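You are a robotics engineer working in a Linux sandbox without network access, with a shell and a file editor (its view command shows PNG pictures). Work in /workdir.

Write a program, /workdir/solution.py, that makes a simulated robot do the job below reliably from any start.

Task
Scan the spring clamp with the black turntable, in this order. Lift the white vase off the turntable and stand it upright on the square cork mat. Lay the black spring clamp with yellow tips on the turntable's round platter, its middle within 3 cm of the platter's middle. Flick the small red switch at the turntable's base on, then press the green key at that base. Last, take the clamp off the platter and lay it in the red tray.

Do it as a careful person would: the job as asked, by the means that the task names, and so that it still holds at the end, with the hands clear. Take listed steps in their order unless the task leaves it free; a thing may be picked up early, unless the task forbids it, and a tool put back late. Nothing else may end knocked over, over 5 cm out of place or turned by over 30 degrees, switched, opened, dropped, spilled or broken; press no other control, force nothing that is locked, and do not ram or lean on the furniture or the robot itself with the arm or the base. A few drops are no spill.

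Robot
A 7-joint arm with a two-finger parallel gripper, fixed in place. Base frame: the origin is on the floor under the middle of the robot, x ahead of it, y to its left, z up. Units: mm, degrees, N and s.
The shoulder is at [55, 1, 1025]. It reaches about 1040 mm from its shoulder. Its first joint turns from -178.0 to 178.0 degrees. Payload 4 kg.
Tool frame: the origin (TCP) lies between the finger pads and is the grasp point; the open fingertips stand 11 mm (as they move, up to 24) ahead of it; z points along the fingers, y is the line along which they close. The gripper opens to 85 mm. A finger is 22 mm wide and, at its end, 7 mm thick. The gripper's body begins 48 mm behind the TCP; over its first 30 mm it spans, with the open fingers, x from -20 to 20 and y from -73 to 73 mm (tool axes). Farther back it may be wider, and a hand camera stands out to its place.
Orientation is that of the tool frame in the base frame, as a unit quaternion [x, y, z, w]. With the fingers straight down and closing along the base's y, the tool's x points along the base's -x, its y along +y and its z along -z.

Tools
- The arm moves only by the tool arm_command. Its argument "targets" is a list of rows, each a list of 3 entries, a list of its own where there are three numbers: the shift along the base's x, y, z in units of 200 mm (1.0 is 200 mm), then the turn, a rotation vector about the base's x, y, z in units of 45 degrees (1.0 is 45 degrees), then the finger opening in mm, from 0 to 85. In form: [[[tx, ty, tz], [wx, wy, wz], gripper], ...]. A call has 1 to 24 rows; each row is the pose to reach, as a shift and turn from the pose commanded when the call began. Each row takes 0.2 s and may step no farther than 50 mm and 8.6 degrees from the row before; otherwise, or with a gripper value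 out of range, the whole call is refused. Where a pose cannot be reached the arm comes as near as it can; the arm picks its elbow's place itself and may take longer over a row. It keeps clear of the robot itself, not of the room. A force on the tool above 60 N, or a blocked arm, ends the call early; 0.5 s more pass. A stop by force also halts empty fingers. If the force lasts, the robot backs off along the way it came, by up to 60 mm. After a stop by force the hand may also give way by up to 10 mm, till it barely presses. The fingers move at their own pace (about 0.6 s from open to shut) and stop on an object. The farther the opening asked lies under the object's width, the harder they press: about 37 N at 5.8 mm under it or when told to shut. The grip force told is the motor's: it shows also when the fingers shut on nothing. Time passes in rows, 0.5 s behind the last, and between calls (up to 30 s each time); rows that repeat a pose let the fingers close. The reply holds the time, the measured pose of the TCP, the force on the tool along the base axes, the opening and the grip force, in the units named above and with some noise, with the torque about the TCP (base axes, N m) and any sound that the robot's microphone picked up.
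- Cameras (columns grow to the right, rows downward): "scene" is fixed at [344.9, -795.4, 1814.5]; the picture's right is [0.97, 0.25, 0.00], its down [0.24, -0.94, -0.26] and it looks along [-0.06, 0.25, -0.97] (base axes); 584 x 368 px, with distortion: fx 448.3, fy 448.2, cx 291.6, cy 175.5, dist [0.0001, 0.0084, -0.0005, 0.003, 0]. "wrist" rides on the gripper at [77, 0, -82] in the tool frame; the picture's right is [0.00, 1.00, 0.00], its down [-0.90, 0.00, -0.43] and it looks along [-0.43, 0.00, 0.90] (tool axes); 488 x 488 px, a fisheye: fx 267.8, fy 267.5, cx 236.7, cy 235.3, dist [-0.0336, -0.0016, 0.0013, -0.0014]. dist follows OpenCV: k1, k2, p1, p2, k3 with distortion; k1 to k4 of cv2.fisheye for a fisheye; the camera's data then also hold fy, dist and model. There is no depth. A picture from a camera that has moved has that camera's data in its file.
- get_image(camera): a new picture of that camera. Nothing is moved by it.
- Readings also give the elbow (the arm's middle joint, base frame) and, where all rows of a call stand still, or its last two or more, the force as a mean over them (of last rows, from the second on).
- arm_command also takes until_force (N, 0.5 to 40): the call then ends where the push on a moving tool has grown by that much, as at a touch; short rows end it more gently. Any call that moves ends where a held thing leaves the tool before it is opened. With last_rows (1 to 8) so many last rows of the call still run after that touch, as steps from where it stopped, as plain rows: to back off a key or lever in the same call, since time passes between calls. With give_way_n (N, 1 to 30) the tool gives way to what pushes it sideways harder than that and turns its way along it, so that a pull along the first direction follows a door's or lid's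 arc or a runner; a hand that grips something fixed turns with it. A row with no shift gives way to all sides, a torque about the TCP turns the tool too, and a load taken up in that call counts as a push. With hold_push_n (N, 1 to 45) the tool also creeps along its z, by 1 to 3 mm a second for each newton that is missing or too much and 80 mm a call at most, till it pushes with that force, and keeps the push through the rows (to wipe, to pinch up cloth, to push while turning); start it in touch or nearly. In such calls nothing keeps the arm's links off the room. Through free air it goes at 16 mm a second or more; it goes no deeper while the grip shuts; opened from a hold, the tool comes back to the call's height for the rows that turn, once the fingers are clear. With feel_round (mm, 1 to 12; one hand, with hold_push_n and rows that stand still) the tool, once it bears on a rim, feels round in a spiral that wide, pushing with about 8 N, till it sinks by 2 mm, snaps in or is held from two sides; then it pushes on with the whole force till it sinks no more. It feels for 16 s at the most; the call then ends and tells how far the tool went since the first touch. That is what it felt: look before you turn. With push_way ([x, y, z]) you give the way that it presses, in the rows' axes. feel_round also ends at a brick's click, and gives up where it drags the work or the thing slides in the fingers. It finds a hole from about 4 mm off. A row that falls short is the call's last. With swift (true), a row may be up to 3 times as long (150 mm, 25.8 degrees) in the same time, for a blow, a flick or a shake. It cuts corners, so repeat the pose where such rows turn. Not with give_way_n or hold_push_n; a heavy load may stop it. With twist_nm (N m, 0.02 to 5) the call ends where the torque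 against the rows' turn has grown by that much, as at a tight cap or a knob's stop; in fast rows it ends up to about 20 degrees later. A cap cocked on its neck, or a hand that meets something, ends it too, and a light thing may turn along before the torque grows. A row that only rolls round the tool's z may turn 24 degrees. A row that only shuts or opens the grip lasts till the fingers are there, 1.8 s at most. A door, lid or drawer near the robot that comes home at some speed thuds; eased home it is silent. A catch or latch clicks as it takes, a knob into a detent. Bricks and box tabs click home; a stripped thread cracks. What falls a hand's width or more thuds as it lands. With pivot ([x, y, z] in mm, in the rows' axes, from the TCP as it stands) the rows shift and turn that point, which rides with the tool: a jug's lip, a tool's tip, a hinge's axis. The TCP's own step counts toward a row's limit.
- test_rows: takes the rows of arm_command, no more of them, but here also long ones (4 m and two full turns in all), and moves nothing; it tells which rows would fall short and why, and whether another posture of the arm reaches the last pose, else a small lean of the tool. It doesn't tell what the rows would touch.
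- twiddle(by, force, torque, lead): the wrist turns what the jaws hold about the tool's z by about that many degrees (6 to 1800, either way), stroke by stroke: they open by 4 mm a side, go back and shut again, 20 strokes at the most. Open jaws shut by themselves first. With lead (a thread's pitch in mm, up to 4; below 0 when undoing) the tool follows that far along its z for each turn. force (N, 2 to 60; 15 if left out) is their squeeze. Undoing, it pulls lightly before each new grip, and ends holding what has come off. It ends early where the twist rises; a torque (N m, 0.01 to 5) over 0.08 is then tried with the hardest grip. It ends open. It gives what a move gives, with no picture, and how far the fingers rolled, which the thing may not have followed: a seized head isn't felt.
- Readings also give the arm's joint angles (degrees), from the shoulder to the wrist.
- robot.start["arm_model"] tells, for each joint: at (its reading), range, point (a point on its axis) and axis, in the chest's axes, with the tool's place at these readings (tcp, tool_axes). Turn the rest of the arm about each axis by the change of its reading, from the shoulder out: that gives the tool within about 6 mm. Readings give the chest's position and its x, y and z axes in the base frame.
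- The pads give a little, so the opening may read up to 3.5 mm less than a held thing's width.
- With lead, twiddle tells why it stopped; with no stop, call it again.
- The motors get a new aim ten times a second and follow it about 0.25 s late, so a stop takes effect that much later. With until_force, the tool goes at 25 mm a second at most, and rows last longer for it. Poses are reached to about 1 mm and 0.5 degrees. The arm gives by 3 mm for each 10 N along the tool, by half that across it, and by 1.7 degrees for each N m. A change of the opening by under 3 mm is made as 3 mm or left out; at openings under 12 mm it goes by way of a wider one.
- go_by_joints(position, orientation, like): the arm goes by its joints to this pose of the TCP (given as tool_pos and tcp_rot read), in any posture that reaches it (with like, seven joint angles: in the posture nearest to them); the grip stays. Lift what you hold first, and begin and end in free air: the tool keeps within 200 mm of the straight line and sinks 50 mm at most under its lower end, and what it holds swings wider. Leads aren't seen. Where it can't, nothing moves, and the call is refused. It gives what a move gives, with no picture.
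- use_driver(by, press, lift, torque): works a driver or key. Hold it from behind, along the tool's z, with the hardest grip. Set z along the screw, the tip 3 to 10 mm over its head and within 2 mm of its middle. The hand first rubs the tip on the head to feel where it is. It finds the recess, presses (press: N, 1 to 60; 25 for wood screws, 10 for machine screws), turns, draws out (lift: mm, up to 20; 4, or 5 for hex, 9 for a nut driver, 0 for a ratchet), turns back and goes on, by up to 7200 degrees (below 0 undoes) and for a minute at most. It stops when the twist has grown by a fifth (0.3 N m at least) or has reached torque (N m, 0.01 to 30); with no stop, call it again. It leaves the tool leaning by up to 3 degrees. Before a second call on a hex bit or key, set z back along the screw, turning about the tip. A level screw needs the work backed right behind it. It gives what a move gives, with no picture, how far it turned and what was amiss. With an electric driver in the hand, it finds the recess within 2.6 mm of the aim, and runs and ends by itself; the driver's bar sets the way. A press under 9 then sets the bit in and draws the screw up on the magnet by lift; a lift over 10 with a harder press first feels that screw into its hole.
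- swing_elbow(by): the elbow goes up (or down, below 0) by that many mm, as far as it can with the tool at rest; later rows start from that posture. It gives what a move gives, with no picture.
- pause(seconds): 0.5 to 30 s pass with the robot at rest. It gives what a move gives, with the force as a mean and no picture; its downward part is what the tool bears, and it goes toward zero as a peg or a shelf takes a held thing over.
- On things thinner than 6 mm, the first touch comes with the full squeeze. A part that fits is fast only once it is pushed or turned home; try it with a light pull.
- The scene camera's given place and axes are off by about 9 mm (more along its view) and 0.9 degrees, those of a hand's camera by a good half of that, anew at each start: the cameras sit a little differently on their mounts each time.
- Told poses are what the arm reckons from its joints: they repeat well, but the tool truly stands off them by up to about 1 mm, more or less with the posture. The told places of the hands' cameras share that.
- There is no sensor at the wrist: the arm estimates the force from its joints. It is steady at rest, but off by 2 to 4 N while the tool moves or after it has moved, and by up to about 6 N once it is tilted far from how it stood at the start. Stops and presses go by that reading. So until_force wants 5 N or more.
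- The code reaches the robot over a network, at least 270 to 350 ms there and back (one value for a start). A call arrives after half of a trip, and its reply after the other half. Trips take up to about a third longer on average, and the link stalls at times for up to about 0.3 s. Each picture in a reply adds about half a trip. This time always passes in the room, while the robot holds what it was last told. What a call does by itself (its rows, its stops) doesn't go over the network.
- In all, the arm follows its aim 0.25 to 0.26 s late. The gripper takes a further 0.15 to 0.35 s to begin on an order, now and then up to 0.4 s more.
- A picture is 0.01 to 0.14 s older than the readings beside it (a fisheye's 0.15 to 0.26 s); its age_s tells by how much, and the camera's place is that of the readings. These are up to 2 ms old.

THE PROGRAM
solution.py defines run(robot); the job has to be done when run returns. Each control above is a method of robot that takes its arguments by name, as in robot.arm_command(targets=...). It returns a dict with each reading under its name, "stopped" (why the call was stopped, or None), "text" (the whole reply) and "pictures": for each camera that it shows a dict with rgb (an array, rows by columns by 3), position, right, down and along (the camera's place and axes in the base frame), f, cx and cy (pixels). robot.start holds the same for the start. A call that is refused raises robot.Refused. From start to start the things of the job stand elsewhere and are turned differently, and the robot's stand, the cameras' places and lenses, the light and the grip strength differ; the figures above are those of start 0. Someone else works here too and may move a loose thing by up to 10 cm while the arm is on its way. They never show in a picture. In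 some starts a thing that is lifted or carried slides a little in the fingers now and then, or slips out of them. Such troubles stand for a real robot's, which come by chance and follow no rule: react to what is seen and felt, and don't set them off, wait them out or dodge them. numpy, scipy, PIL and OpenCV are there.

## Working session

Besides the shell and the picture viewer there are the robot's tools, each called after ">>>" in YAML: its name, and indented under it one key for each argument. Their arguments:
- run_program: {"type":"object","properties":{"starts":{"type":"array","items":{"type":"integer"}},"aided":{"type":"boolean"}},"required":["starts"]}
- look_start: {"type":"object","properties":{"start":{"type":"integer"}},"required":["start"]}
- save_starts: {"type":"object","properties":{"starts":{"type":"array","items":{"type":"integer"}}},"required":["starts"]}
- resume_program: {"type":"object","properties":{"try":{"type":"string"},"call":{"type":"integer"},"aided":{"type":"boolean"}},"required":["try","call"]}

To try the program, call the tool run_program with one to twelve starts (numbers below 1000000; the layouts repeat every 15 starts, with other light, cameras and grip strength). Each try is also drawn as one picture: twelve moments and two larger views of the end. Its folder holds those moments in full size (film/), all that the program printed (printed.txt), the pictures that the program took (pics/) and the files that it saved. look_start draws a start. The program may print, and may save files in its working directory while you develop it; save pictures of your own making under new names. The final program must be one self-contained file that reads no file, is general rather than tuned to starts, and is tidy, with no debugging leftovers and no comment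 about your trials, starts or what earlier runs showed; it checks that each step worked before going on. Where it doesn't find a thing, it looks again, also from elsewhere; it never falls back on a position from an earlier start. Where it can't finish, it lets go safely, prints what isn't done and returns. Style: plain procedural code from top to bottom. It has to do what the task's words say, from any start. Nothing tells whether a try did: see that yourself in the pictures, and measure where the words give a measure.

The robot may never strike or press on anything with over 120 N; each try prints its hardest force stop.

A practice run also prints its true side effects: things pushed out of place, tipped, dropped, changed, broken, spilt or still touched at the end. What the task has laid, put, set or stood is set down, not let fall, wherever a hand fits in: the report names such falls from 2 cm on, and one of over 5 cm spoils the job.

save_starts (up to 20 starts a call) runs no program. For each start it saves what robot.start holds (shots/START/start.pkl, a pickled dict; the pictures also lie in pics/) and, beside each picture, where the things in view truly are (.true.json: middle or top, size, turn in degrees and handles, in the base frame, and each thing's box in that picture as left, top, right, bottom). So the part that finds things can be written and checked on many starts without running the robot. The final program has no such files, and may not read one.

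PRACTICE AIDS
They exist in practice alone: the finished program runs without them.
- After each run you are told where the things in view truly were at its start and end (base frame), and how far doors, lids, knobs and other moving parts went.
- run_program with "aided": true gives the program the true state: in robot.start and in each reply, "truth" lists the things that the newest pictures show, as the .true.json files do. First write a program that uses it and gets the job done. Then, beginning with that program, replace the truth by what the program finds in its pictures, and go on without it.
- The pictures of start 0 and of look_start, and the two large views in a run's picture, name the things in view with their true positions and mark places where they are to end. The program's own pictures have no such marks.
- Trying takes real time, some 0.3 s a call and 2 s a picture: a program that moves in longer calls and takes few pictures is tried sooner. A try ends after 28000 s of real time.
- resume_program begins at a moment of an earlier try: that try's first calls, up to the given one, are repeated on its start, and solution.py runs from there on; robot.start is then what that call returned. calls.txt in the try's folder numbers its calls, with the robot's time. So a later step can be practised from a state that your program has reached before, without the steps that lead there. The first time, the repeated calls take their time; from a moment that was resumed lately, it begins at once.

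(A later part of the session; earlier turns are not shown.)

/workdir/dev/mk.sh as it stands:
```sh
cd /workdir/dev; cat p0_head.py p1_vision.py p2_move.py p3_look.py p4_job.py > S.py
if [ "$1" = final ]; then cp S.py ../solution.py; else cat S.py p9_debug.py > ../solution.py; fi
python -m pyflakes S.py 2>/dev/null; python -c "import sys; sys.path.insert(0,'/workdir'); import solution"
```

```bash
cd /workdir && sed -n 700,1327p solution.py
```

```text
    view["pose"] = compose(view["told"], arm["camera error"])
    return without_hand(view, tool_pose(), arm["reading"]["width"])


def clear_sight(view, name):
    """The view less the vase and the clamp where they may hide the thing sought, and less
    the false edges that the turntable's marks would give the clamp's black arms."""
    others = [other for other in ("vase", "clamp") if other != name and other in world]
    view = without(view, [shape for other in others for shape in shapes_of(other, world[other])], 3)
    if name == "clamp" and "turntable" in world:
        dark = view["colours"]["dark"].copy()
        for shape in shapes_of("turntable", world["turntable"]):
            paint(dark, project(view, shape), 1)
        view["colours"] = dict(view["colours"], dark=dark)
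    return view


def resting(name, pose):
    """The pose laid level on the surface that lies under it."""
    if fallen(name, pose):
        upright = flat_pose(*placed(pose, VASE_BELLY), bearing(pose[1][:, 2]))
        return compose(resting(name, upright), ON_ITS_SIDE)
    rise = 0.0
    for support, (half_x, half_y, top) in (("mat", MAT), ("tray", (*TRAY[:2], TRAY_WALL)), ("turntable", HOUSING)):
        if name in ("vase", "clamp") and support in world:
            x, y = np.abs(local(world[support], pose[0])[:2])
            if x < half_x and y < half_y:
                rise = PLATTER_TOP if support == "turntable" and np.hypot(x, y) < PLATTER_RADIUS + 5 else top
    return flat_pose(*pose[0][:2], world["bench"] + rise, yaw_of(pose))


def difference(name, a, b):
    """About how far a thing's edge lies from where it was."""
    swing = 0 if name == "vase" else turn_between(name, yaw_of(a), yaw_of(b))
    return np.linalg.norm(a[0] - b[0]) + swing + 60 * np.linalg.norm(a[1][:, 2] - b[1][:, 2])


def best_fit(views, name, starts, freedom, least_met=0.6, least_in_sight=0.35):
    """The fit that the pictures bear out best, or None if they bear out none."""
    if name == "turntable":
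        least_met -= 0.15           # its shadow blurs its lower edges
    best = 0, None
    for start in starts:
        pose = fit_outline(views, name, start, freedom)
        in_sight, met, marks = np.transpose([agreement(view, name, pose) for view in views])
        if in_sight.min() > least_in_sight and met.min() > least_met and marks.sum() > best[0]:
            best = marks.sum(), pose
    return best[1]


def search(view, name, centre, reach):
    """Likely poses round a place, on the bench and on whatever else the thing may rest."""
    poses = []
    for rise in (0, PLATTER_TOP) if name in ("vase", "clamp") else (0,):
        place = np.append(centre[:2], world["bench"] + rise)
        poses += rough_poses(view, name, place, reach)
        if name == "vase":
            poses += [compose(pose, ON_ITS_SIDE) for pose in rough_poses(view, "fallen vase", place, reach)]
    return [resting(name, pose) for pose in poses if abs(resting(name, pose)[0][2] - pose[0][2]) < 15]


def fit_marks(views, turntables, camera_freedom, turntable_freedom):
    """The camera's error and the turntable's pose that best explain the white marks, or None."""
    marks = [white_marks(view, turntable) for view, turntable in zip(views, turntables)]
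    if sum(len(screws) + len(dots) / 2 for screws, _, dots in marks) < 3 * len(views):
        return None
    start = resting("turntable", turntables[0])

    def unpack(values):
        return (compose(arm["camera error"], small_pose(values[:6] * camera_freedom)),
                nudged(start, values[6:] * turntable_freedom))

    def errors(values):
        error, turntable = unpack(values)
        return np.concatenate([mark_errors(compose(view["told"], error), view["pinhole"], seen, turntable)
                               for view, seen in zip(views, marks)] + [0.4 * values])

    fit = least_squares(errors, np.zeros(12), loss="soft_l1", f_scale=0.5)
    return unpack(fit.x) if np.median(np.abs(fit.fun[:-12])) < 0.8 else None


def update(view, name):
    """Find a thing in the hand's picture, where it was or as far off as someone may have moved it."""
    view, expected = clear_sight(view, name), world[name]
    pose = best_fit([view], name, [expected], LEVEL, 0.8, 0.08)
    if pose is None:
        pose = best_fit([view], name, [expected] + search(view, name, expected[0], 140), LEVEL)
    if pose is None:
        pose = best_fit([view], name, [expected], LEVEL, 0.55, 0.08)
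        if pose is None or difference(name, pose, expected) > 5:
            return False
    if name == "turntable":
        fit = fit_marks([view], [pose], 0.001, (5, 5, 0.01, 0.01, 0.01, 1))
        pose = pose if fit is None else fit[1]
    world[name] = pose
    return True


def update_grip(view):
    """Allow for how the clamp has slid in the fingers; of a held vase the camera sees too little."""
    pose = best_fit([clear_sight(view, "clamp")], "clamp", [world["clamp"]], IN_HAND, 0.5, 0.08)
    if pose is None or difference("clamp", pose, world["clamp"]) < 6:
        return False
    arm["held"] = "clamp", compose(inverse(tool_pose()), pose)
    return True


def update_neighbours(view, name):
    for other in LOOSE_THINGS:
        if other != name and other in world and not (arm["held"] and arm["held"][0] == other):
            near = np.linalg.norm(world[other][0] - view["pose"][0]) < 400
            if near and agreement(clear_sight(view, other), other, world[other])[0] > 0.8:
                update(view, other)


def spot(view, name, centre, reach):
    """Find a thing roughly, anywhere round a place."""
    if name == "vase" and name not in world:
        centre, reach = world["turntable"][0], 140
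    view = clear_sight(view, name)
    pose = best_fit([view], name, search(view, name, centre, reach), ANY_HEIGHT, 0.75)
    if pose is not None:
        world[name] = resting(name, pose)
    return pose is not None


def hunt(name):
    """Seek a thing all over: with the fixed camera, then with both from several places of the arm."""
    scene = look("scene")
    if spot(scene, name, arm["shoulder"], 1050):
        return
    middle = on_plane(scene["pose"], scene["pinhole"], [scene["pinhole"][:2, 2]], world["bench"])[0]
    direction = radial(world["turntable"][0] if "turntable" in world else middle)
    for swing in (0, -35, 35, -70, 70):
        target = arm["shoulder"] + 620 * heading(direction + swing)
        target[2] = world["bench"]
        travel(viewpoint(target, 470))
        if spot(look("wrist"), name, target, 450) or spot(look("scene"), name, arm["shoulder"], 1050):
            return
    if name not in world:
        raise Trouble(f"the {name} is nowhere to be seen")


def locate(name, from_two_sides=False):
    """Look at a thing from close by; where it does not seem to lie level, also from a second side."""
    for attempt in range(4):
        if attempt or name not in world:
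            hunt(name)
        views = []
        for azimuth, slant in ((0, 10), (45 if attempt % 2 else -45, 25)):
            target = placed(world[name], SURFACE[name][:, 2].mean() * UP)
            travel(viewpoint(target, (300 if name == "turntable" else 240) + 30 * attempt, azimuth, slant))
            view = look("wrist")
            world[name] = resting(name, world[name])
            found = update(view, name)
            views.append(clear_sight(view, name))
            level = name not in ("vase", "clamp") or agreement(views[-1], name, world[name])[1] > 0.72
            if found and level and not from_two_sides:
                update_neighbours(view, name)
                return
        starts = [world[name]] + search(views[-1], name, world[name][0], 140)
        pose = best_fit(views, name, starts, ANY_POSE if name in ("vase", "clamp") else LEVEL, 0.55)
        if pose is not None:
            world[name] = resting(name, pose) if difference(name, pose, resting(name, pose)) < 8 else pose
            return
    raise Trouble(f"the {name} cannot be made out")


def calibrate():
    """See the turntable from four sides: that gives its pose, the bench's height and the camera's error."""
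    views, turntables = [], []
    for azimuth, slant, distance, aside in ((-55, 15, 300, 60), (0, -5, 260, 0), (55, 15, 300, -60), (20, 38, 290, 0)):
        centre = world["turntable"][0] + PLATTER_TOP * UP
        travel(viewpoint(centre + aside * heading(radial(centre) + azimuth + 90), distance, azimuth, slant))
        view = clear_sight(look("wrist"), "turntable")
        pose = best_fit([view], "turntable", search(view, "turntable", centre, 140), ANY_HEIGHT)
        if pose is not None:
            views.append(view)
            turntables.append(pose)
            world["turntable"] = resting("turntable", pose)
    fit = len(views) > 2 and fit_marks(views, turntables, (4, 4, 8, 0.5, 0.5, 0.5), (40, 40, 3, 0.01, 0.01, 10))
    if fit:
        arm["camera error"], world["turntable"] = fit
        world["bench"] = world["turntable"][0][2]
    return bool(fit)


def survey():
    hunt("turntable")
    scene = look("scene")
    for name in LOOSE_THINGS:
        spot(scene, name, arm["shoulder"], 1050)
    for _ in range(3):
        if calibrate():
            break
        hunt("turntable")
    else:
        raise Trouble("the turntable cannot be made out")
    for name in ("tray", "clamp", "mat"):
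        locate(name)


def switch_is_on(view):
    """Whether the lever's red tip stands up, and no longer down."""
    tips = placed(world["turntable"], [SWITCH_PIVOT + turn([0, 1, 0], angle) @ [-22, 0, 0] for angle in (-25, 25)])
    down, up = sample(cv2.blur(view["colours"]["red"], (3, 3)), project(view, tips)[None])[0]
    return up > 0.5 > down


# ---------------------------------------------------------------- planning the grasps

APPROACH = 90.0
RELEASE_GAP = 11.0
VASE_WIDTH, HINGE_WIDTH, HANDLE_WIDTH = 60.0, 59.0, 16.0


def width_between_pads(name, grip):
    if name == "vase":
        return VASE_WIDTH
    return HINGE_WIDTH if abs(inverse(grip)[0][1]) < 20 else HANDLE_WIDTH


def backed_off(pose, distance):
    return shifted(pose, -distance * pose[1][:, 2])


def crowding(pose, opening, points, distances=(0, 30, 60, APPROACH)):
    """A cost for the hand's nearness to other things as it comes in along its fingers."""
    room = min(hand_clearance(backed_off(pose, d), opening, points) for d in distances)
    return 100.0 if room < 2 else max(25 - room, 0) / 4 + max(10 - room, 0) ** 2 / 2


def cheapest(options, extra_cost):
    """The best of (cost, choice) pairs, adding the costly extra term only where it can matter."""
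    best = np.inf, None
    for cost, choice in sorted(options, key=lambda option: option[0]):
        if cost >= min(best[0], 100):
            break
        cost += extra_cost(choice)
        if cost < best[0]:
            best = cost, choice
    return best


def vase_spot():
    """The mat's middle, or a little aside of it where the hand will need room for the clamp."""
    spot = world["mat"][0] + MAT[2] * UP
    if "clamp" in world:
        away = (spot - world["clamp"][0]) * [1, 1, 0]
        distance = np.linalg.norm(away)
        spot = spot + away / distance * np.clip(140 - distance, 0, 15)
    return spot


def plan_vase_placing(grip):
    """Upright; or, where the hand cannot turn a fallen vase that far, on its side and turned for a better grasp."""
    spot, points = vase_spot(), obstacles("vase", "mat")
    hand = compose(flat_pose(0, 0, 0, -bearing(grip[1][2])), inverse(grip))
    ways = [(0, flat_pose(*spot, yaw)) for yaw in range(0, 360, 10)]
    if fallen("vase", world["vase"]):
        ways += [(40 + abs(abs(wrap(yaw - radial(spot))) - 105) / 10,
                  compose(flat_pose(*(spot - 30 * heading(yaw)), yaw), ON_ITS_SIDE)) for yaw in range(0, 360, 10)]
    options = []
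    for cost, way in ways:
        pose = compose(way, hand)
        if lowest_point(pose, FULL_OPEN) > spot[2] + 8:
            options.append((cost + max(strain(pose), strain(shifted(pose, 60 * UP))), pose))
    return cheapest(options, lambda pose: crowding(pose, FULL_OPEN, points))


def plan_platter_placing(grip):
    spot = world["turntable"][0] + PLATTER_TOP * UP
    points = obstacles("clamp", "turntable")
    options = []
    for yaw in range(0, 360, 10):
        pose = compose(flat_pose(*(spot - turn(UP, yaw) @ CLAMP_MIDDLE), yaw), inverse(grip))
        options.append((max(strain(pose), strain(shifted(pose, 30 * UP))) + abs(wrap(yaw - radial(spot))) / 30, pose))
    return cheapest(options, lambda pose: crowding(pose, 75, points))


def plan_tray_placing(grip):
    """Along the tray and flat, or turned and leaning as little as the arm's reach demands."""
    tray = world["tray"]
    points = obstacles("clamp")
    across = heading(radial(tray[0]) - 90)
    options = []
    for end, skew, lean in itertools.product((0, 180), range(-20, 21, 5), range(0, 25, 2)):
        rotation = turn(across, lean) @ turn(UP, yaw_of(tray) + end + skew)
        load = SURFACE["clamp"] @ rotation.T @ tray[1]
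        low, high = load.min(axis=0), load.max(axis=0)
        room = np.min(np.array(TRAY[:2]) - TRAY_WALL - (high - low)[:2] / 2)
        spot = placed(tray, [*(-(low + high)[:2] / 2), TRAY_WALL + 3 - low[2]])
        pose = compose((spot, rotation), inverse(grip))
        if room > 4:
            cost = max(strain(pose), strain(shifted(pose, 45 * UP)))
            options.append((cost + 1.5 * lean + abs(skew) / 10 + 2 * max(10 - room, 0), pose))
    return cheapest(options, lambda pose: crowding(pose, width_between_pads("clamp", grip) + RELEASE_GAP, points))


def vase_grasps():
    """Poses with the pads on the vase's shoulder, above its centre of mass."""
    foot = world["vase"][0]
    for swing, tilt in itertools.product(range(-75, 76, 15), (35, 40, 45, 50)):
        rotation = tool_rotation(radial(foot) + swing, tilt)
        pad_corner = rotation @ [-11, 0, fingertip_lead(62)]
        position = foot + 48 * UP - 4 * heading(radial(foot) + swing) - pad_corner
        yield abs(swing) / 30 + abs(tilt - 45) / 5, (position, rotation), FULL_OPEN


def fallen_vase_grasps():
    """Poses with the pads on both sides of the belly: best leaning far toward the vase's top, and
    rolled round its axis where it lies against something."""
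    vase, points = world["vase"], obstacles("vase")
    floor = placed(vase, SURFACE["vase"])[:, 2].min()
    for spin, tilt, roll, (opening, overlap) in itertools.product(
            (0, 180), range(45, 130, 10), (0, -15, 15, -28, 28, -38, 38), ((FULL_OPEN, 8), (73, 3))):
        rotation = tool_rotation(roll, tilt, spin)
        pose = compose(vase, ((44 + overlap) * UP - (fingertip_lead(66) - overlap) * rotation[:, 2], rotation))
        pinches_more = min(hand_clearance(pose, width, points) for width in (48, 60, 72)) < 2
        if lowest_point(pose, opening) > floor + 3 and not pinches_more:
            yield abs(tilt - 55) / 10 + spin / 30 + abs(roll) / 8 + (FULL_OPEN - opening) / 2, pose, opening


def clamp_grasps():
    """Poses with the pads on both sides of the clamp's hinge, where squeezing does not open it;
    or, for a clamp that lies against something, on both sides of one handle."""
    clamp = world["clamp"]
    floor = placed(clamp, SURFACE["clamp"] * [1, 1, 0])[:, 2].min()
    holds = [((78 - opening) ** 2 / 12 + ahead / 1.5, [CLAMP_PIVOT + ahead, 0, 2], 0, opening, HINGE_WIDTH)
             for opening in (78, 70, 65) for ahead in (0, 8, 16)]
    holds += [(33 + height, [*CLAMP_SLEEVE.mean(axis=0) * [1, side], height], -14 * side, 34, HANDLE_WIDTH)
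              for side in (-1, 1) for height in (2, 7)]
    for end, tilt, (cost, spot, slant, opening, width) in itertools.product((0, 180), range(0, 46, 5), holds):
        rotation = tool_rotation(end + slant, tilt)
        pad_corner = rotation @ [-11, 0, fingertip_lead(width - 5)]
        reach_ahead = np.interp(tilt, [0, 20, 30, 45], [11, 9, 5, 0])
        pose = compose(clamp, (spot - reach_ahead * heading(end + slant) - pad_corner, rotation))
        pose = shifted(pose, max(floor + 1.5 - lowest_point(pose, width - 5), 0) * UP)
        yield cost + abs(tilt - 25) / 8 + end / 90, pose, opening


def plan_grasp(name, plan_placing):
    """The grasp that is easiest both to take and to set down again."""
    on_turntable = placed(world[name], SURFACE[name])[:, 2].min() > world["bench"] + 45
    points = obstacles(name, "turntable") if on_turntable else obstacles(name)
    grasps = clamp_grasps if name == "clamp" else fallen_vase_grasps if fallen(name, world[name]) else vase_grasps
    options = [(cost + max(strain(pose), strain(shifted(pose, 40 * UP))), (pose, opening))
               for cost, pose, opening in grasps()]
    cost, grasp = cheapest(options, lambda grasp: crowding(*grasp, points)
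                           + min(plan_placing(compose(inverse(grasp[0]), world[name]))[0], 70))
    if cost >= 100:
        raise Trouble(f"the hand finds no way to grasp the {name}")
    return grasp


# ---------------------------------------------------------------- picking and placing

def holding():
    width = width_between_pads(*arm["held"])
    return 0.65 * width < arm["reading"]["width"] < width + 11


def slipped():
    return "left the tool" in str(arm["reading"]["stopped"]) or not holding()


def pick(name, plan_placing):
    """Grasp and lift a thing, looking again at each stage of the approach."""
    grasp, opening = plan_grasp(name, plan_placing)
    set_opening(opening)
    grip = compose(inverse(grasp), world[name])
    if not travel(backed_off(grasp, APPROACH)):
        return False
    lying = fallen(name, world[name])           # then the hand's shadow hides its edges from close by
    for distance in (45, 0) if lying else (45, 0, None):
        expected = world[name]
        seen = update(look("wrist"), name) or lying
        steady = seen and difference(name, world[name], expected) < (12 if distance else 7)
        if steady and distance is not None:
            if name == "vase" and not lying:
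                world[name] = world[name][0], expected[1]
            grasp = compose(world[name], inverse(grip))
            steady = move(backed_off(grasp, distance), 10, until_force=15)
        if not steady:
            move(backed_off(grasp, APPROACH), 15)
            return False
    set_opening(0)
    arm["held"], arm["taken from"] = (name, compose(inverse(tool_pose()), world[name])), tool_pose()
    if holding():
        move(shifted(arm["aim"], 25 * UP), 8)
        if not slipped():
            return True
    let_down(name)
    return False


def lower_until_touch(goal, name):
    """Lower the held thing till something bears it, and tell how far above the goal that was."""
    floor = resting(name, compose(goal, arm["held"][1]))[0][2]
    depth = 14 if name == "vase" else max(lowest_point(goal, arm["reading"]["width"]) - floor, 0) + 8
    near, deepest = shifted(goal, 14 * UP), shifted(goal, -depth * UP)
    for _ in range(4):
        before = felt_force()
        path = straight(arm["aim"], near, 6) if arm["aim"][0][2] > near[0][2] else []
        ended = follow(path + straight(path[-1] if path else arm["aim"], deepest, 1.5), until_force=9)
        height = tool_pose()[0][2] - goal[0][2]
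        if ended or slipped() or height < 3 or felt_force()[2] - before[2] > 1.5:
            break
    return height


def let_go(name):
    """Open the fingers and draw them back the way they came."""
    world[name] = resting(name, compose(tool_pose(), arm["held"][1]))
    width = max(width_between_pads(*arm["held"]), arm["reading"]["width"])
    arm["held"] = None
    set_opening(FULL_OPEN if name == "vase" else min(width + RELEASE_GAP, FULL_OPEN))
    move(backed_off(arm["aim"], APPROACH), 15)


def let_down(name):
    """Give a grasp up on the spot; whatever is still between the fingers is lowered first."""
    set_opening(0)
    if holding():
        pose = compose(tool_pose(), arm["held"][1])
        lower_until_touch(shifted(tool_pose(), resting(name, pose)[0] - pose[0]), name)
    let_go(name)


def put_back(name):
    travel(shifted(arm["taken from"], 25 * UP))
    let_down(name)


def set_down(name, support, plan_placing):
    """Carry the held thing to its support, making sure to the last of both the support and the grip."""
    hover = {"mat": 24, "turntable": 24, "tray": 55}[support]
    looked_again = False
    for attempt in range(8):
        cost, goal = plan_placing(arm["held"][1])
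        arrived = cost < 100 and travel(shifted(goal, hover * UP))
        if slipped():
            return let_down(name)
        if not arrived:
            break
        view, expected = look("wrist"), world[support]
        slid = name == "clamp" and attempt < 4 and update_grip(view)
        in_sight = agreement(clear_sight(view, support), support, expected)[0] > 0.12
        if not update(view, support) and in_sight and not looked_again:
            locate(support)
            looked_again = True
        elif difference(support, world[support], expected) < 7 and not slid:
            if lower_until_touch(goal, name) < 22 or attempt > 4 or slipped():
                return let_go(name)
            move(shifted(goal, (hover + 10) * UP), 8)
    put_back(name)


def transfer(name, support, plan_placing, in_place):
    """Bring a thing to its support, till it is seen to lie there."""
    misses = 0
    for _ in range(10):
        locate(name, from_two_sides=misses > 1)
        if in_place():
            return
        misses += 1
        if pick(name, plan_placing):
            set_down(name, support, plan_placing)
            misses = 0
    raise Trouble(f"the {name} could not be brought to the {support}")


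def vase_on_mat():
    foot = local(world["mat"], world["vase"][0])
    return world["vase"][1][2, 2] > 0.98 and np.abs(foot[:2]).max() < 25


def clamp_on_platter(tolerance=9):
    middle = local(world["turntable"], placed(world["clamp"], CLAMP_MIDDLE))
    return np.hypot(*middle[:2]) < tolerance and middle[2] > HOUSING[2]


def clamp_in_tray():
    points = local(world["tray"], placed(world["clamp"], SURFACE["clamp"]))
    return np.all(np.abs(points[:, :2]) < np.array(TRAY[:2]) + 2) and points[:, 2].max() < TRAY[2] + 8


# ---------------------------------------------------------------- the controls

def look_at_controls():
    """Fix the turntable's pose from in front of it, and return that view."""
    set_opening(FULL_OPEN)
    for _ in range(3):
        expected = world["turntable"]
        target = placed(expected, [-100, 20, 40])
        travel(viewpoint(target, 210, wrap(yaw_of(expected) - radial(target)), 35))
        view = look("wrist")
        if not update(view, "turntable"):
            locate("turntable")
        elif difference("turntable", world["turntable"], expected) < 25:
            return view
    raise Trouble("the turntable's controls cannot be made out")


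def flick_lever(depth):
    """Slip one fingertip under the lever, with the hand on its side, and lift till it snaps over."""
    turntable = world["turntable"]
    inward = turntable[1][:, 0]
    fingertip = placed(turntable, SWITCH_PIVOT + [depth - 16, 0, -21.5])
    options = []
    for spin in (-90, 90):
        rotation = tool_rotation(yaw_of(turntable), 55, spin)
        edge = rotation @ [0, -np.sign(rotation[2, 1]) * FULL_OPEN / 2, fingertip_lead(FULL_OPEN)]
        options.append((fingertip - edge, rotation))
    under = min(options, key=lambda pose: abs(wrist_twist(pose)))
    before = shifted(under, -18 * inward + 3 * UP)
    if not travel(backed_off(before, 50)):
        return
    if move(before, 10, until_force=15):
        move(under, 3, until_force=10)
        clicks = arm["clicks"]
        for lift in range(7, 50, 3):            # the arm gives way under a stiff lever
            moved = move(shifted(under, lift * UP - 0.2 * min(lift, 14) * inward), 2)
            if not moved or arm["clicks"] > clicks or tool_pose()[0][2] - under[0][2] > 22:
                break
        move((tool_pose()[0] - 4 * UP, under[1]), 8)
        move(shifted(arm["aim"], -20 * inward), 8)
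    move(backed_off(before, 60))


def push_key():
    """Push the key straight in with the tips of the shut fingers.  True if it clicked."""
    set_opening(0)
    turntable = world["turntable"]
    inward = turntable[1][:, 0]
    rotation = tool_rotation(yaw_of(turntable), 50)
    touching = placed(turntable, KEY_FACE) - rotation @ [11, 0, fingertip_lead(0)], rotation
    before = shifted(touching, -8 * inward)
    if not travel(backed_off(before, 40)):
        return False
    clicks = arm["clicks"]
    moved = update(look("wrist"), "clamp") and not clamp_on_platter(14)
    if not moved and move(before, 10, rest=2, until_force=15):
        unloaded, pushes_since_click = felt_force(), 0
        for depth in np.arange(1, 30, 1.5):
            move(shifted(touching, depth * inward), 2, rest=2)
            pushes_since_click += arm["clicks"] > clicks
            force, advance = (unloaded - felt_force()) @ inward, (tool_pose()[0] - touching[0]) @ inward
            if force > (8 if pushes_since_click > 2 else 42) or advance > 11:
                break
        move(shifted(before, -15 * inward), 8)
    move(backed_off(before, 60))
    return arm["clicks"] > clicks


# ---------------------------------------------------------------- the job

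def stand_vase_on_mat():
    transfer("vase", "mat", plan_vase_placing, vase_on_mat)


def lay_clamp_on_platter():
    transfer("clamp", "turntable", plan_platter_placing, clamp_on_platter)


def ready_to_scan():
    """A view of the controls, with the clamp seen to lie in the platter's middle still."""
    view = look_at_controls()
    if not (update(view, "clamp") and clamp_on_platter(11)):
        lay_clamp_on_platter()
        view = look_at_controls()
    return view


def switch_on():
    for depth in (0, 2, 4, 1):
        if switch_is_on(ready_to_scan()):
            return
        flick_lever(depth)
    if not switch_is_on(look_at_controls()):
        raise Trouble("the switch does not stay on")


def press_key():
    for attempt in range(4):
        if attempt:
            ready_to_scan()
        if push_key():
            return
    raise Trouble("the key does not click")


def lay_clamp_in_tray():
    set_opening(FULL_OPEN)
    transfer("clamp", "tray", plan_tray_placing, clamp_in_tray)


STEPS = (("finding the things", survey),
         ("standing the vase on the mat", stand_vase_on_mat),
         ("laying the clamp on the platter", lay_clamp_on_platter),
         ("flicking the switch on", switch_on),
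         ("pressing the key", press_key),
         ("laying the clamp in the tray", lay_clamp_in_tray),
         ("checking that the vase still stands on the mat", stand_vase_on_mat))


def withdraw():
    """Put back whatever is still held, and raise the hand clear."""
    if arm["held"]:
        put_back(arm["held"][0])
    travel(aloft(arm["aim"]))


def run(robot):
    arm.update(robot=robot, reading=robot.start, opening=FULL_OPEN, held=None, clicks=0)
    arm["shoulder"] = np.array(robot.start["chest position"]) + [*robot.start["arm_model"]["point"][0][:2], 0]
    arm["aim"], arm["camera error"] = tool_pose(), small_pose(np.zeros(6))
    world.clear()
    world["bench"] = BENCH_HEIGHT_GUESS
    for index, (_, step) in enumerate(STEPS):
        try:
            step()
        except (Trouble, robot.Refused) as trouble:
            print(f"Stopped: {trouble}.  Not done: {'; '.join(title for title, _ in STEPS[index:])}.")
            break
    else:
        print("Done: the vase stands on the mat, the clamp was scanned and lies in the tray.")
    withdraw()
```

```bash
cd /workdir && head -c 1500 runs/030_start115/calls.txt; echo; for s in 105 113 114 115; do echo "== $s"; cut -c1-110 runs/030_start$s/calls.txt | awk '{printf "%s | ", $0} END {print ""}' | cut -c1-200; done; ls runs/030_start115/pics | head -80; cat dev/replay.py | head -60
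```

```text
1 0.2 s get_image
2 2.6 s get_image
3 10.5 s arm_command
4 10.9 s get_image
5 14.2 s arm_command
6 14.6 s get_image
7 18.1 s arm_command
8 18.4 s get_image
9 21.1 s arm_command
10 21.5 s get_image
11 25.6 s arm_command
12 26.1 s get_image
13 28.8 s arm_command
14 29.2 s get_image
15 32.7 s arm_command
16 33.1 s get_image
17 36.6 s arm_command
18 37.0 s get_image
19 41.0 s arm_command
20 41.4 s get_image
21 44.1 s arm_command
22 46.2 s arm_command
23 46.6 s get_image
24 48.5 s arm_command
25 51.0 s arm_command
26 51.4 s get_image
27 53.8 s arm_command
28 55.9 s arm_command
29 56.2 s get_image
30 59.4 s arm_command
31 59.8 s get_image
32 63.0 s arm_command
33 63.5 s get_image
34 66.7 s arm_command
35 68.6 s arm_command
36 74.8 s arm_command
37 76.2 s arm_command
38 76.7 s get_image
39 80.3 s arm_command
40 82.8 s arm_command
41 85.3 s arm_command
42 88.4 s arm_command
43 88.9 s get_image
44 91.3 s arm_command
45 91.6 s get_image
46 94.8 s arm_command
47 96.4 s arm_command
48 96.8 s get_image
49 100.0 s arm_command
50 100.4 s get_image
51 104.1 s arm_command
52 104.4 s get_image
53 107.0 s arm_command
54 109.4 s arm_command
55 114.0 s arm_command
56 114.3 s get_image
57 116.1 s arm_command
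58 116.6 s get_image
59 118.2 s arm_command
60 118.6 s get_image
61 121.3 s arm_command
62 123.4 s arm_command
63 125.9 s arm_command
64 127.6 s arm_command
65 128.1 s get_image
66 130.5 s arm_command
67 133.4 s arm_command
68 133.8 s get_image
69 137.7 s arm_command
70 140.8 s arm_command
71 
== 105
1 0.2 s get_image | 2 2.6 s get_image | 3 9.9 s arm_command | 4 10.2 s get_image | 5 12.6 s arm_command | 6 12.8 s get_image | 7 16.0 s arm_command | 8 16.3 s get_image | 9 19.2 s arm_command | 10 19.
== 113
1 0.2 s get_image | 2 2.7 s get_image | 3 11.8 s arm_command | 4 12.1 s get_image | 5 14.9 s arm_command | 6 15.3 s get_image | 7 18.3 s arm_command | 8 18.7 s get_image | 9 22.1 s arm_command | 10 22
== 114
1 0.2 s get_image | 2 2.5 s get_image | 3 11.3 s arm_command | 4 13.4 s arm_command | 5 13.7 s get_image | 6 16.7 s arm_command | 7 17.0 s get_image | 8 20.5 s arm_command | 9 20.8 s get_image | 10 25
== 115
1 0.2 s get_image | 2 2.6 s get_image | 3 10.5 s arm_command | 4 10.9 s get_image | 5 14.2 s arm_command | 6 14.6 s get_image | 7 18.1 s arm_command | 8 18.4 s get_image | 9 21.1 s arm_command | 10 21
000_scene.json
000_scene.png
000_wrist.json
000_wrist.png
001_scene.json
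001_scene.png
002_scene.json
002_scene.png
005_wrist.json
005_wrist.png
007_wrist.json
007_wrist.png
010_wrist.json
010_wrist.png
012_wrist.json
012_wrist.png
015_wrist.json
015_wrist.png
017_wrist.json
017_wrist.png
020_wrist.json
020_wrist.png
022_wrist.json
022_wrist.png
025_wrist.json
025_wrist.png
029_wrist.json
029_wrist.png
032_wrist.json
032_wrist.png
036_wrist.json
036_wrist.png
039_wrist.json
039_wrist.png
041_wrist.json
041_wrist.png
048_wrist.json
048_wrist.png
055_wrist.json
055_wrist.png
058_wrist.json
058_wrist.png
062_wrist.json
062_wrist.png
064_wrist.json
064_wrist.png
067_wrist.json
067_wrist.png
072_wrist.json
072_wrist.png
074_wrist.json
074_wrist.png
076_wrist.json
076_wrist.png
082_wrist.json
082_wrist.png
086_wrist.json
086_wrist.png
103_wrist.json
103_wrist.png
107_wrist.json
107_wrist.png
121_wrist.json
121_wrist.png
125_wrist.json
125_wrist.png
127_wrist.json
127_wrist.png
129_wrist.json
129_wrist.png
134_wrist.json
134_wrist.png
136_wrist.json
136_wrist.png
142_wrist.json
142_wrist.png
144_wrist.json
144_wrist.png
"""Shared helpers for replaying dumps."""
import sys,pickle,glob,time,numpy as np,cv2
sys.path.insert(0,'/workdir/dev'); import S
exec(open('/workdir/dev/p9_debug.py').read().split('class _Spy')[0],S.__dict__)
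def frames(r,only=None):
    D=pickle.load(open(r+'/dump.pkl','rb'))
    for i,d in enumerate(D):
        if (only and i not in only) or (not only and d['cam']['model']!='fisheye'): continue
        S.world.clear(); S.world.update(d['world']); S._D['truth']=d['truth']; S.arm['camera error']=d['error']
        cam=dict(d['cam'],rgb=cv2.imdecode(d['cam']['rgb'],1)); d['raw']=cam['rgb']
        if d['held']: S.world[d['held'][0]]=S.compose(d['tool'],d['held'][1])
        v=S.make_view(cam)
        if cam['model']=='fisheye':
            v['pose']=S.compose(v['told'],d['error']); v=S.without_hand(v,d['tool'],d['width'])
        yield i,d,v
def overlay(v,items,chan=None,size=400):
    im=np.dstack([np.clip(v['grey'],0,1)**0.7*255]*3).astype(np.uint8)
    if chan: im[...,1]=np.clip(0.4*im[...,1]+150*v['colours'][chan],0,255); im[...,0]//=2; im[...,2]//=2
    im[v['visible']==0,0]=120
    im=cv2.resize(im,None,fx=2,fy=2,interpolation=cv2.INTER_CUBIC)
    for n,p in items:
        for c in dict(S.PARTS[n]):
            pts,_=S.outline_points(v,n,c,p) if S.outline_points.__code__.co_argcount==4 else S.outline_points(v,[q for s,q in S.PARTS[n] if s==c],p)
            for u in S.project(v,S.placed(p,pts)): cv2.circle(im,tuple(int(x) for x in np.round((2*u+0.5)*4)),4,(0,0,255) if c==S.PARTS[n][0][0] else (255,255,0),-1,8,2)
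    u=2*S.project(v,S.placed(items[0][1],S.SURFACE[items[0][0]])); c=np.clip((u.min(0)+u.max(0))/2,0,1400); h=int(min(max((u.max(0)-u.min(0)).max()/2+20,60),600))
    im=cv2.getRectSubPix(im,(2*h,2*h),tuple(map(float,c)))
    return cv2.resize(im,(size,)*2,interpolation=cv2.INTER_AREA if 2*h>size else cv2.INTER_CUBIC)
def sheet(ims,cols,out='/tmp/all.png'):
    while len(ims)%cols: ims.append(ims[0]*0)
    cv2.imwrite(out,np.vstack([np.hstack(ims[i:i+cols]) for i in range(0,len(ims),cols)]))
```

View /workdir/runs/030_start115/film.png

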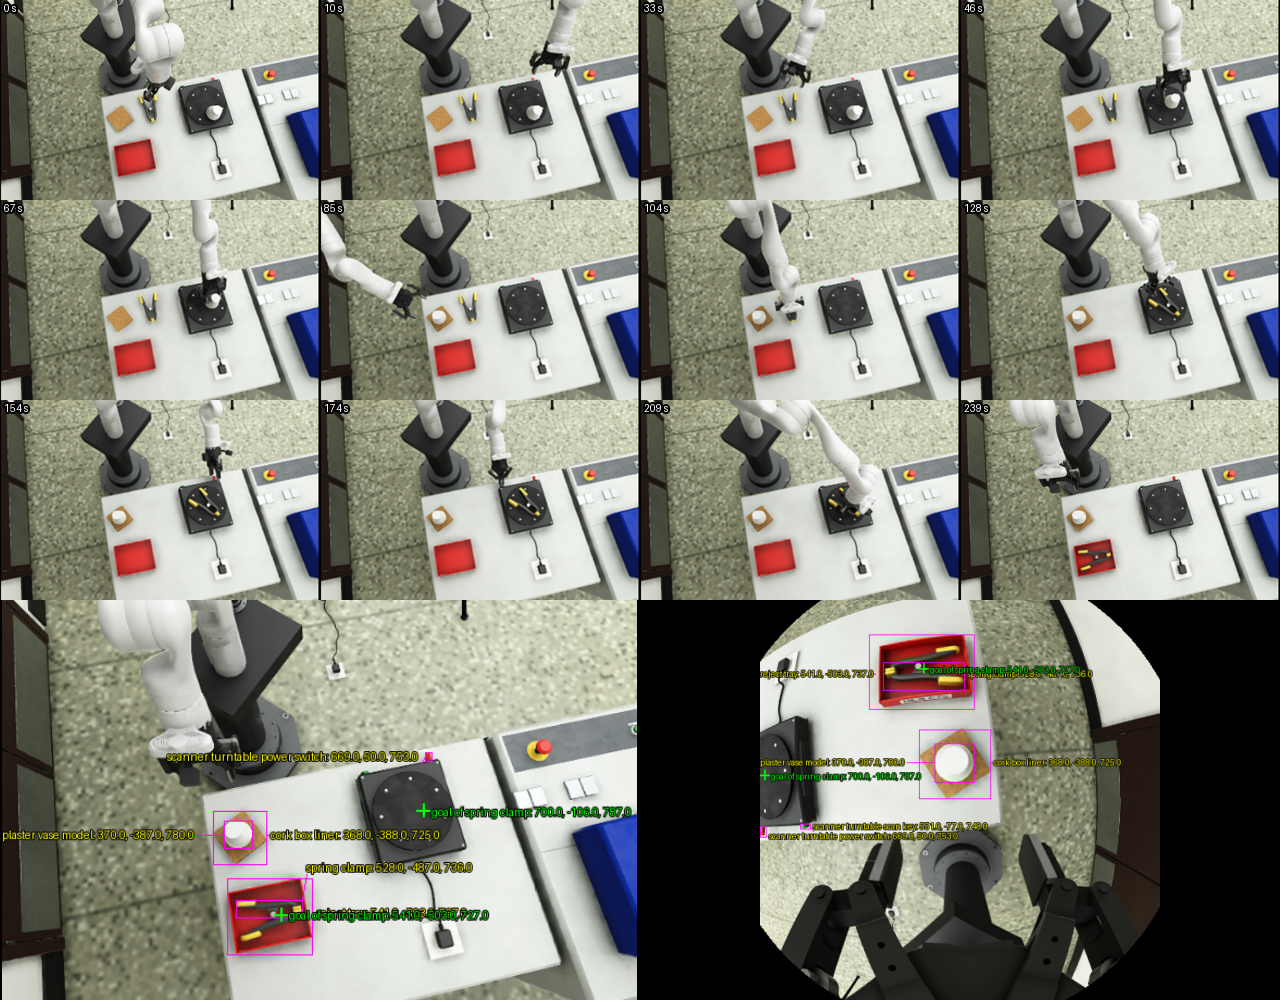

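```bash
cd /workdir && cat runs/030_start115/pics/103_wrist.json; echo; ls runs/030_start115/film; for s in 105 113 114 115; do echo "== $s"; awk '{printf "%s", ($4=="get_image")?"I":($4=="arm_command"?".":"[" $4 "]")} END {print ""}' runs/030_start$s/calls.txt; done; for s in $(seq 105 116); do awk -v s=$s '{printf "%s", ($4=="get_image")?"I":($4=="arm_command"?".":"[" $4 "]")} END {print " " s}' runs/030_start$s/calls.txt; done; ls runs/02[0-9]*/pics/*.true.json 2>/dev/null | head -3; cat dev/resume.py; cat dev/mont.py
```

```text
{"position": [556.5, 63.6, 930.7], "right": [-0.7078, -0.7064, 0.0002], "down": [-0.6393, 0.6404, -0.4255], "along": [0.3004, -0.3012, -0.9049], "f": 267.8, "cx": 236.7, "cy": 235.3, "fy": 267.5, "dist": [-0.0336, -0.0016, 0.0013, -0.0014], "model": "fisheye", "age_s": 0.199}
00_0s.png
01_10s.png
02_33s.png
03_46s.png
04_67s.png
05_85s.png
06_104s.png
07_128s.png
08_154s.png
09_174s.png
10_209s.png
11_239s.png
== 105
II.I.I.I.I.I.I.I.I..I.I.I...I....I.I..I.I.I...I....I..I............I..I............I..I.I.I...I.....I.I.
== 113
II.I.I.I.I.II.I.I.I..I..I..I.I.I...I....I.I..I.I.I...I....I..I.............I..I...........I..I.I.I...I....I.I.
== 114
II..I.I.I.I...[go_by_joints].I.I.I.I..I.I.I....I.....I.I..I.I.I...I....I..I............I..I...........I..I.I.I...I....I.I.
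== 115
II.I.I.I.I.I.I.I.I.I..I..I..I.I.I....I....I.I..I.I.I...I.I.I....I..I.............I..I...........I..I.I.I...I.I....I.I.
II.I.I.I.I.I.I.I.I..I.I.I...I....I.I..I.I.I...I....I..I............I..I............I..I.I.I...I.....I.I. 105
II..I.I.I.I.I.I.I.I..I.I.I...I....I.I..I.I.I...I....I..I.............I..I...........I..I.I.I...I....I.I. 106
II.I.I.I...[go_by_joints].I.I.I.I.I..I.I.I....I....I.I..I.I.I...I....I..I.............I..I..........I..I.I.I...I....I.I. 107
II.I.I.I.I.I.I.I.I..I.I.I...I....I.I..I.I.I...I....I..I.............I..I..........I..I.I.I...I.....I.I. 108
II..I.I.I.I.I.I.I.I..I.I.I...I....I.I..I.I.I...I....I..I.............I..I............I..I.I.I...I....I.I. 109
II.I.I.I.I.I.I.I.I..I.I.I....I....I.I..I.I.I...I....I..I............I..I...........I..I.I.I...I.....I.I. 110
II..I.I.I.I.I.I.I.I..I.I.I...I....I.I..I.I.I...I....I..I.............I..I...........I..I.I.I...I....I.I. 111
II..I.I.I.I.I.I.I.I..I.I.I...I....I.I..I.I.I...I....I..I.............I..I...........I..I.I.I...I....I.I. 112
II.I.I.I.I.II.I.I.I..I..I..I.I.I...I....I.I..I.I.I...I....I..I.............I..I...........I..I.I.I...I....I.I. 113
II..I.I.I.I...[go_by_joints].I.I.I.I..I.I.I....I.....I.I..I.I.I...I....I..I............I..I...........I..I.I.I...I....I.I. 114
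II.I.I.I.I.I.I.I.I.I..I..I..I.I.I....I....I.I..I.I.I...I.I.I....I..I.............I..I...........I..I.I.I...I.I....I.I. 115
II.I.I.I.I.I.I.I.I..I.I.I....I....I.I..I.I.I...I....I..I............I..I...........I..I.I.I...I.....I.I. 116
"""resume.py run pic first_step [held] : solution.py that takes up the state of that picture and runs STEPS[first_step:]."""
import sys,pickle,os,base64
run,pic,step=sys.argv[1],int(sys.argv[2]),int(sys.argv[3]); extra=open(sys.argv[4]).read() if len(sys.argv)>4 else ''
os.system('sh /workdir/dev/mk.sh')
d=pickle.load(open(run+'/dump.pkl','rb'))[pic]
state=base64.b64encode(pickle.dumps({k:d[k] for k in('world','error','held','tool','truth')})).decode()
open('/workdir/solution.py','a').write('''

import base64
_STATE = pickle.loads(base64.b64decode(%r))
def _resume():
    world.update(_STATE['world']); arm['camera error'] = _STATE['error']
    arm['opening'] = 85 if arm['reading']['width'] > 80 else 0
def _extra(): pass
%s
STEPS = (('resume', _resume), ('extra', _extra)) + STEPS[%d:]
'''%(state,extra,step))
import sys,cv2,numpy as np
out=sys.argv[1]; cols=int(sys.argv[2]); sc=float(sys.argv[3])
ims=[]
for f in sys.argv[4:]:
    im=cv2.imread(f); im=cv2.resize(im,None,fx=sc,fy=sc,interpolation=cv2.INTER_CUBIC if sc>1 else cv2.INTER_AREA)
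    cv2.putText(im,f.split('/')[-1][:-4] if len(f.split('/'))<4 else f.split('/')[-3][:14]+' '+f.split('/')[-1][:3],(3,14),0,0.45,(0,255,255),1); ims.append(im)
H=max(i.shape[0] for i in ims);W=max(i.shape[1] for i in ims)
ims=[cv2.copyMakeBorder(i,0,H-i.shape[0],0,W-i.shape[1],0) for i in ims]
while len(ims)%cols: ims.append(np.zeros_like(ims[0]))
cv2.imwrite(out,np.vstack([np.hstack(ims[i:i+cols]) for i in range(0,len(ims),cols)]))
```

```bash
cd /workdir && cat > /tmp/pk.py <<'E'
import glob,cv2,numpy as np,json,re
def seq(s):
    calls=[l.split() for l in open(f'runs/030_start{s}/calls.txt')]
    pics=sorted(glob.glob(f'runs/030_start{s}/pics/*.png'))[2:]
    imgs=[int(c[0]) for c in calls if c[3]=='get_image']
    assert len(pics)==len(imgs),(len(pics),len(imgs))
    return calls,dict(zip(imgs,pics))
if __name__=='__main__':
  out=[]
  for s in range(105,117):
    calls,P=seq(s)
    t=''.join('I' if c[3]=='get_image' else '.' for c in calls)
    m=list(re.finditer(r'\.{9,}I',t))[-1]   # picture after the key press
    n=m.end()
    print(s,n,P[n],'key press ends at call',n-2)
    out.append(P[n])
  open('/tmp/list','w').write(' '.join(out))
E
python3 /tmp/pk.py && python3 dev/mont.py /tmp/platter.png 4 0.75 $(cat /tmp/list)
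python3 - <<'E'
import sys; sys.path.insert(0,'/tmp')
from pk import seq
import os
os.chdir('/workdir')
for s,(a,b) in {113:(1,36),115:(17,72)}.items():
    c,P=seq(s); L=[P[k] for k in sorted(P) if a<=k<=b]
    print(s,[(k,P[k].split('/')[-1][:3]) for k in sorted(P) if a<=k<=b])
    os.system(f'python3 dev/mont.py /tmp/s{s}.png 6 0.5 '+' '.join(L))
E
```

```text
105 84 runs/030_start105/pics/107_wrist.png key press ends at call 82
106 85 runs/030_start106/pics/108_wrist.png key press ends at call 83
107 88 runs/030_start107/pics/111_wrist.png key press ends at call 86
108 83 runs/030_start108/pics/107_wrist.png key press ends at call 81
109 86 runs/030_start109/pics/110_wrist.png key press ends at call 84
110 84 runs/030_start110/pics/107_wrist.png key press ends at call 82
111 85 runs/030_start111/pics/107_wrist.png key press ends at call 83
112 85 runs/030_start112/pics/108_wrist.png key press ends at call 83
113 91 runs/030_start113/pics/115_wrist.png key press ends at call 89
114 90 runs/030_start114/pics/114_wrist.png key press ends at call 88
115 97 runs/030_start115/pics/121_wrist.png key press ends at call 95
116 84 runs/030_start116/pics/107_wrist.png key press ends at call 82
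113 [(1, '001'), (2, '002'), (4, '005'), (6, '007'), (8, '010'), (10, '012'), (12, '015'), (13, '016'), (15, '018'), (17, '021'), (19, '024'), (22, '027'), (25, '031'), (28, '035'), (30, '038'), (32, '040'), (36, '046')]
115 [(18, '022'), (20, '025'), (23, '029'), (26, '032'), (29, '036'), (31, '039'), (33, '041'), (38, '048'), (43, '055'), (45, '058'), (48, '062'), (50, '064'), (52, '067'), (56, '072'), (58, '074'), (60, '076'), (65, '082'), (68, '086')]
```

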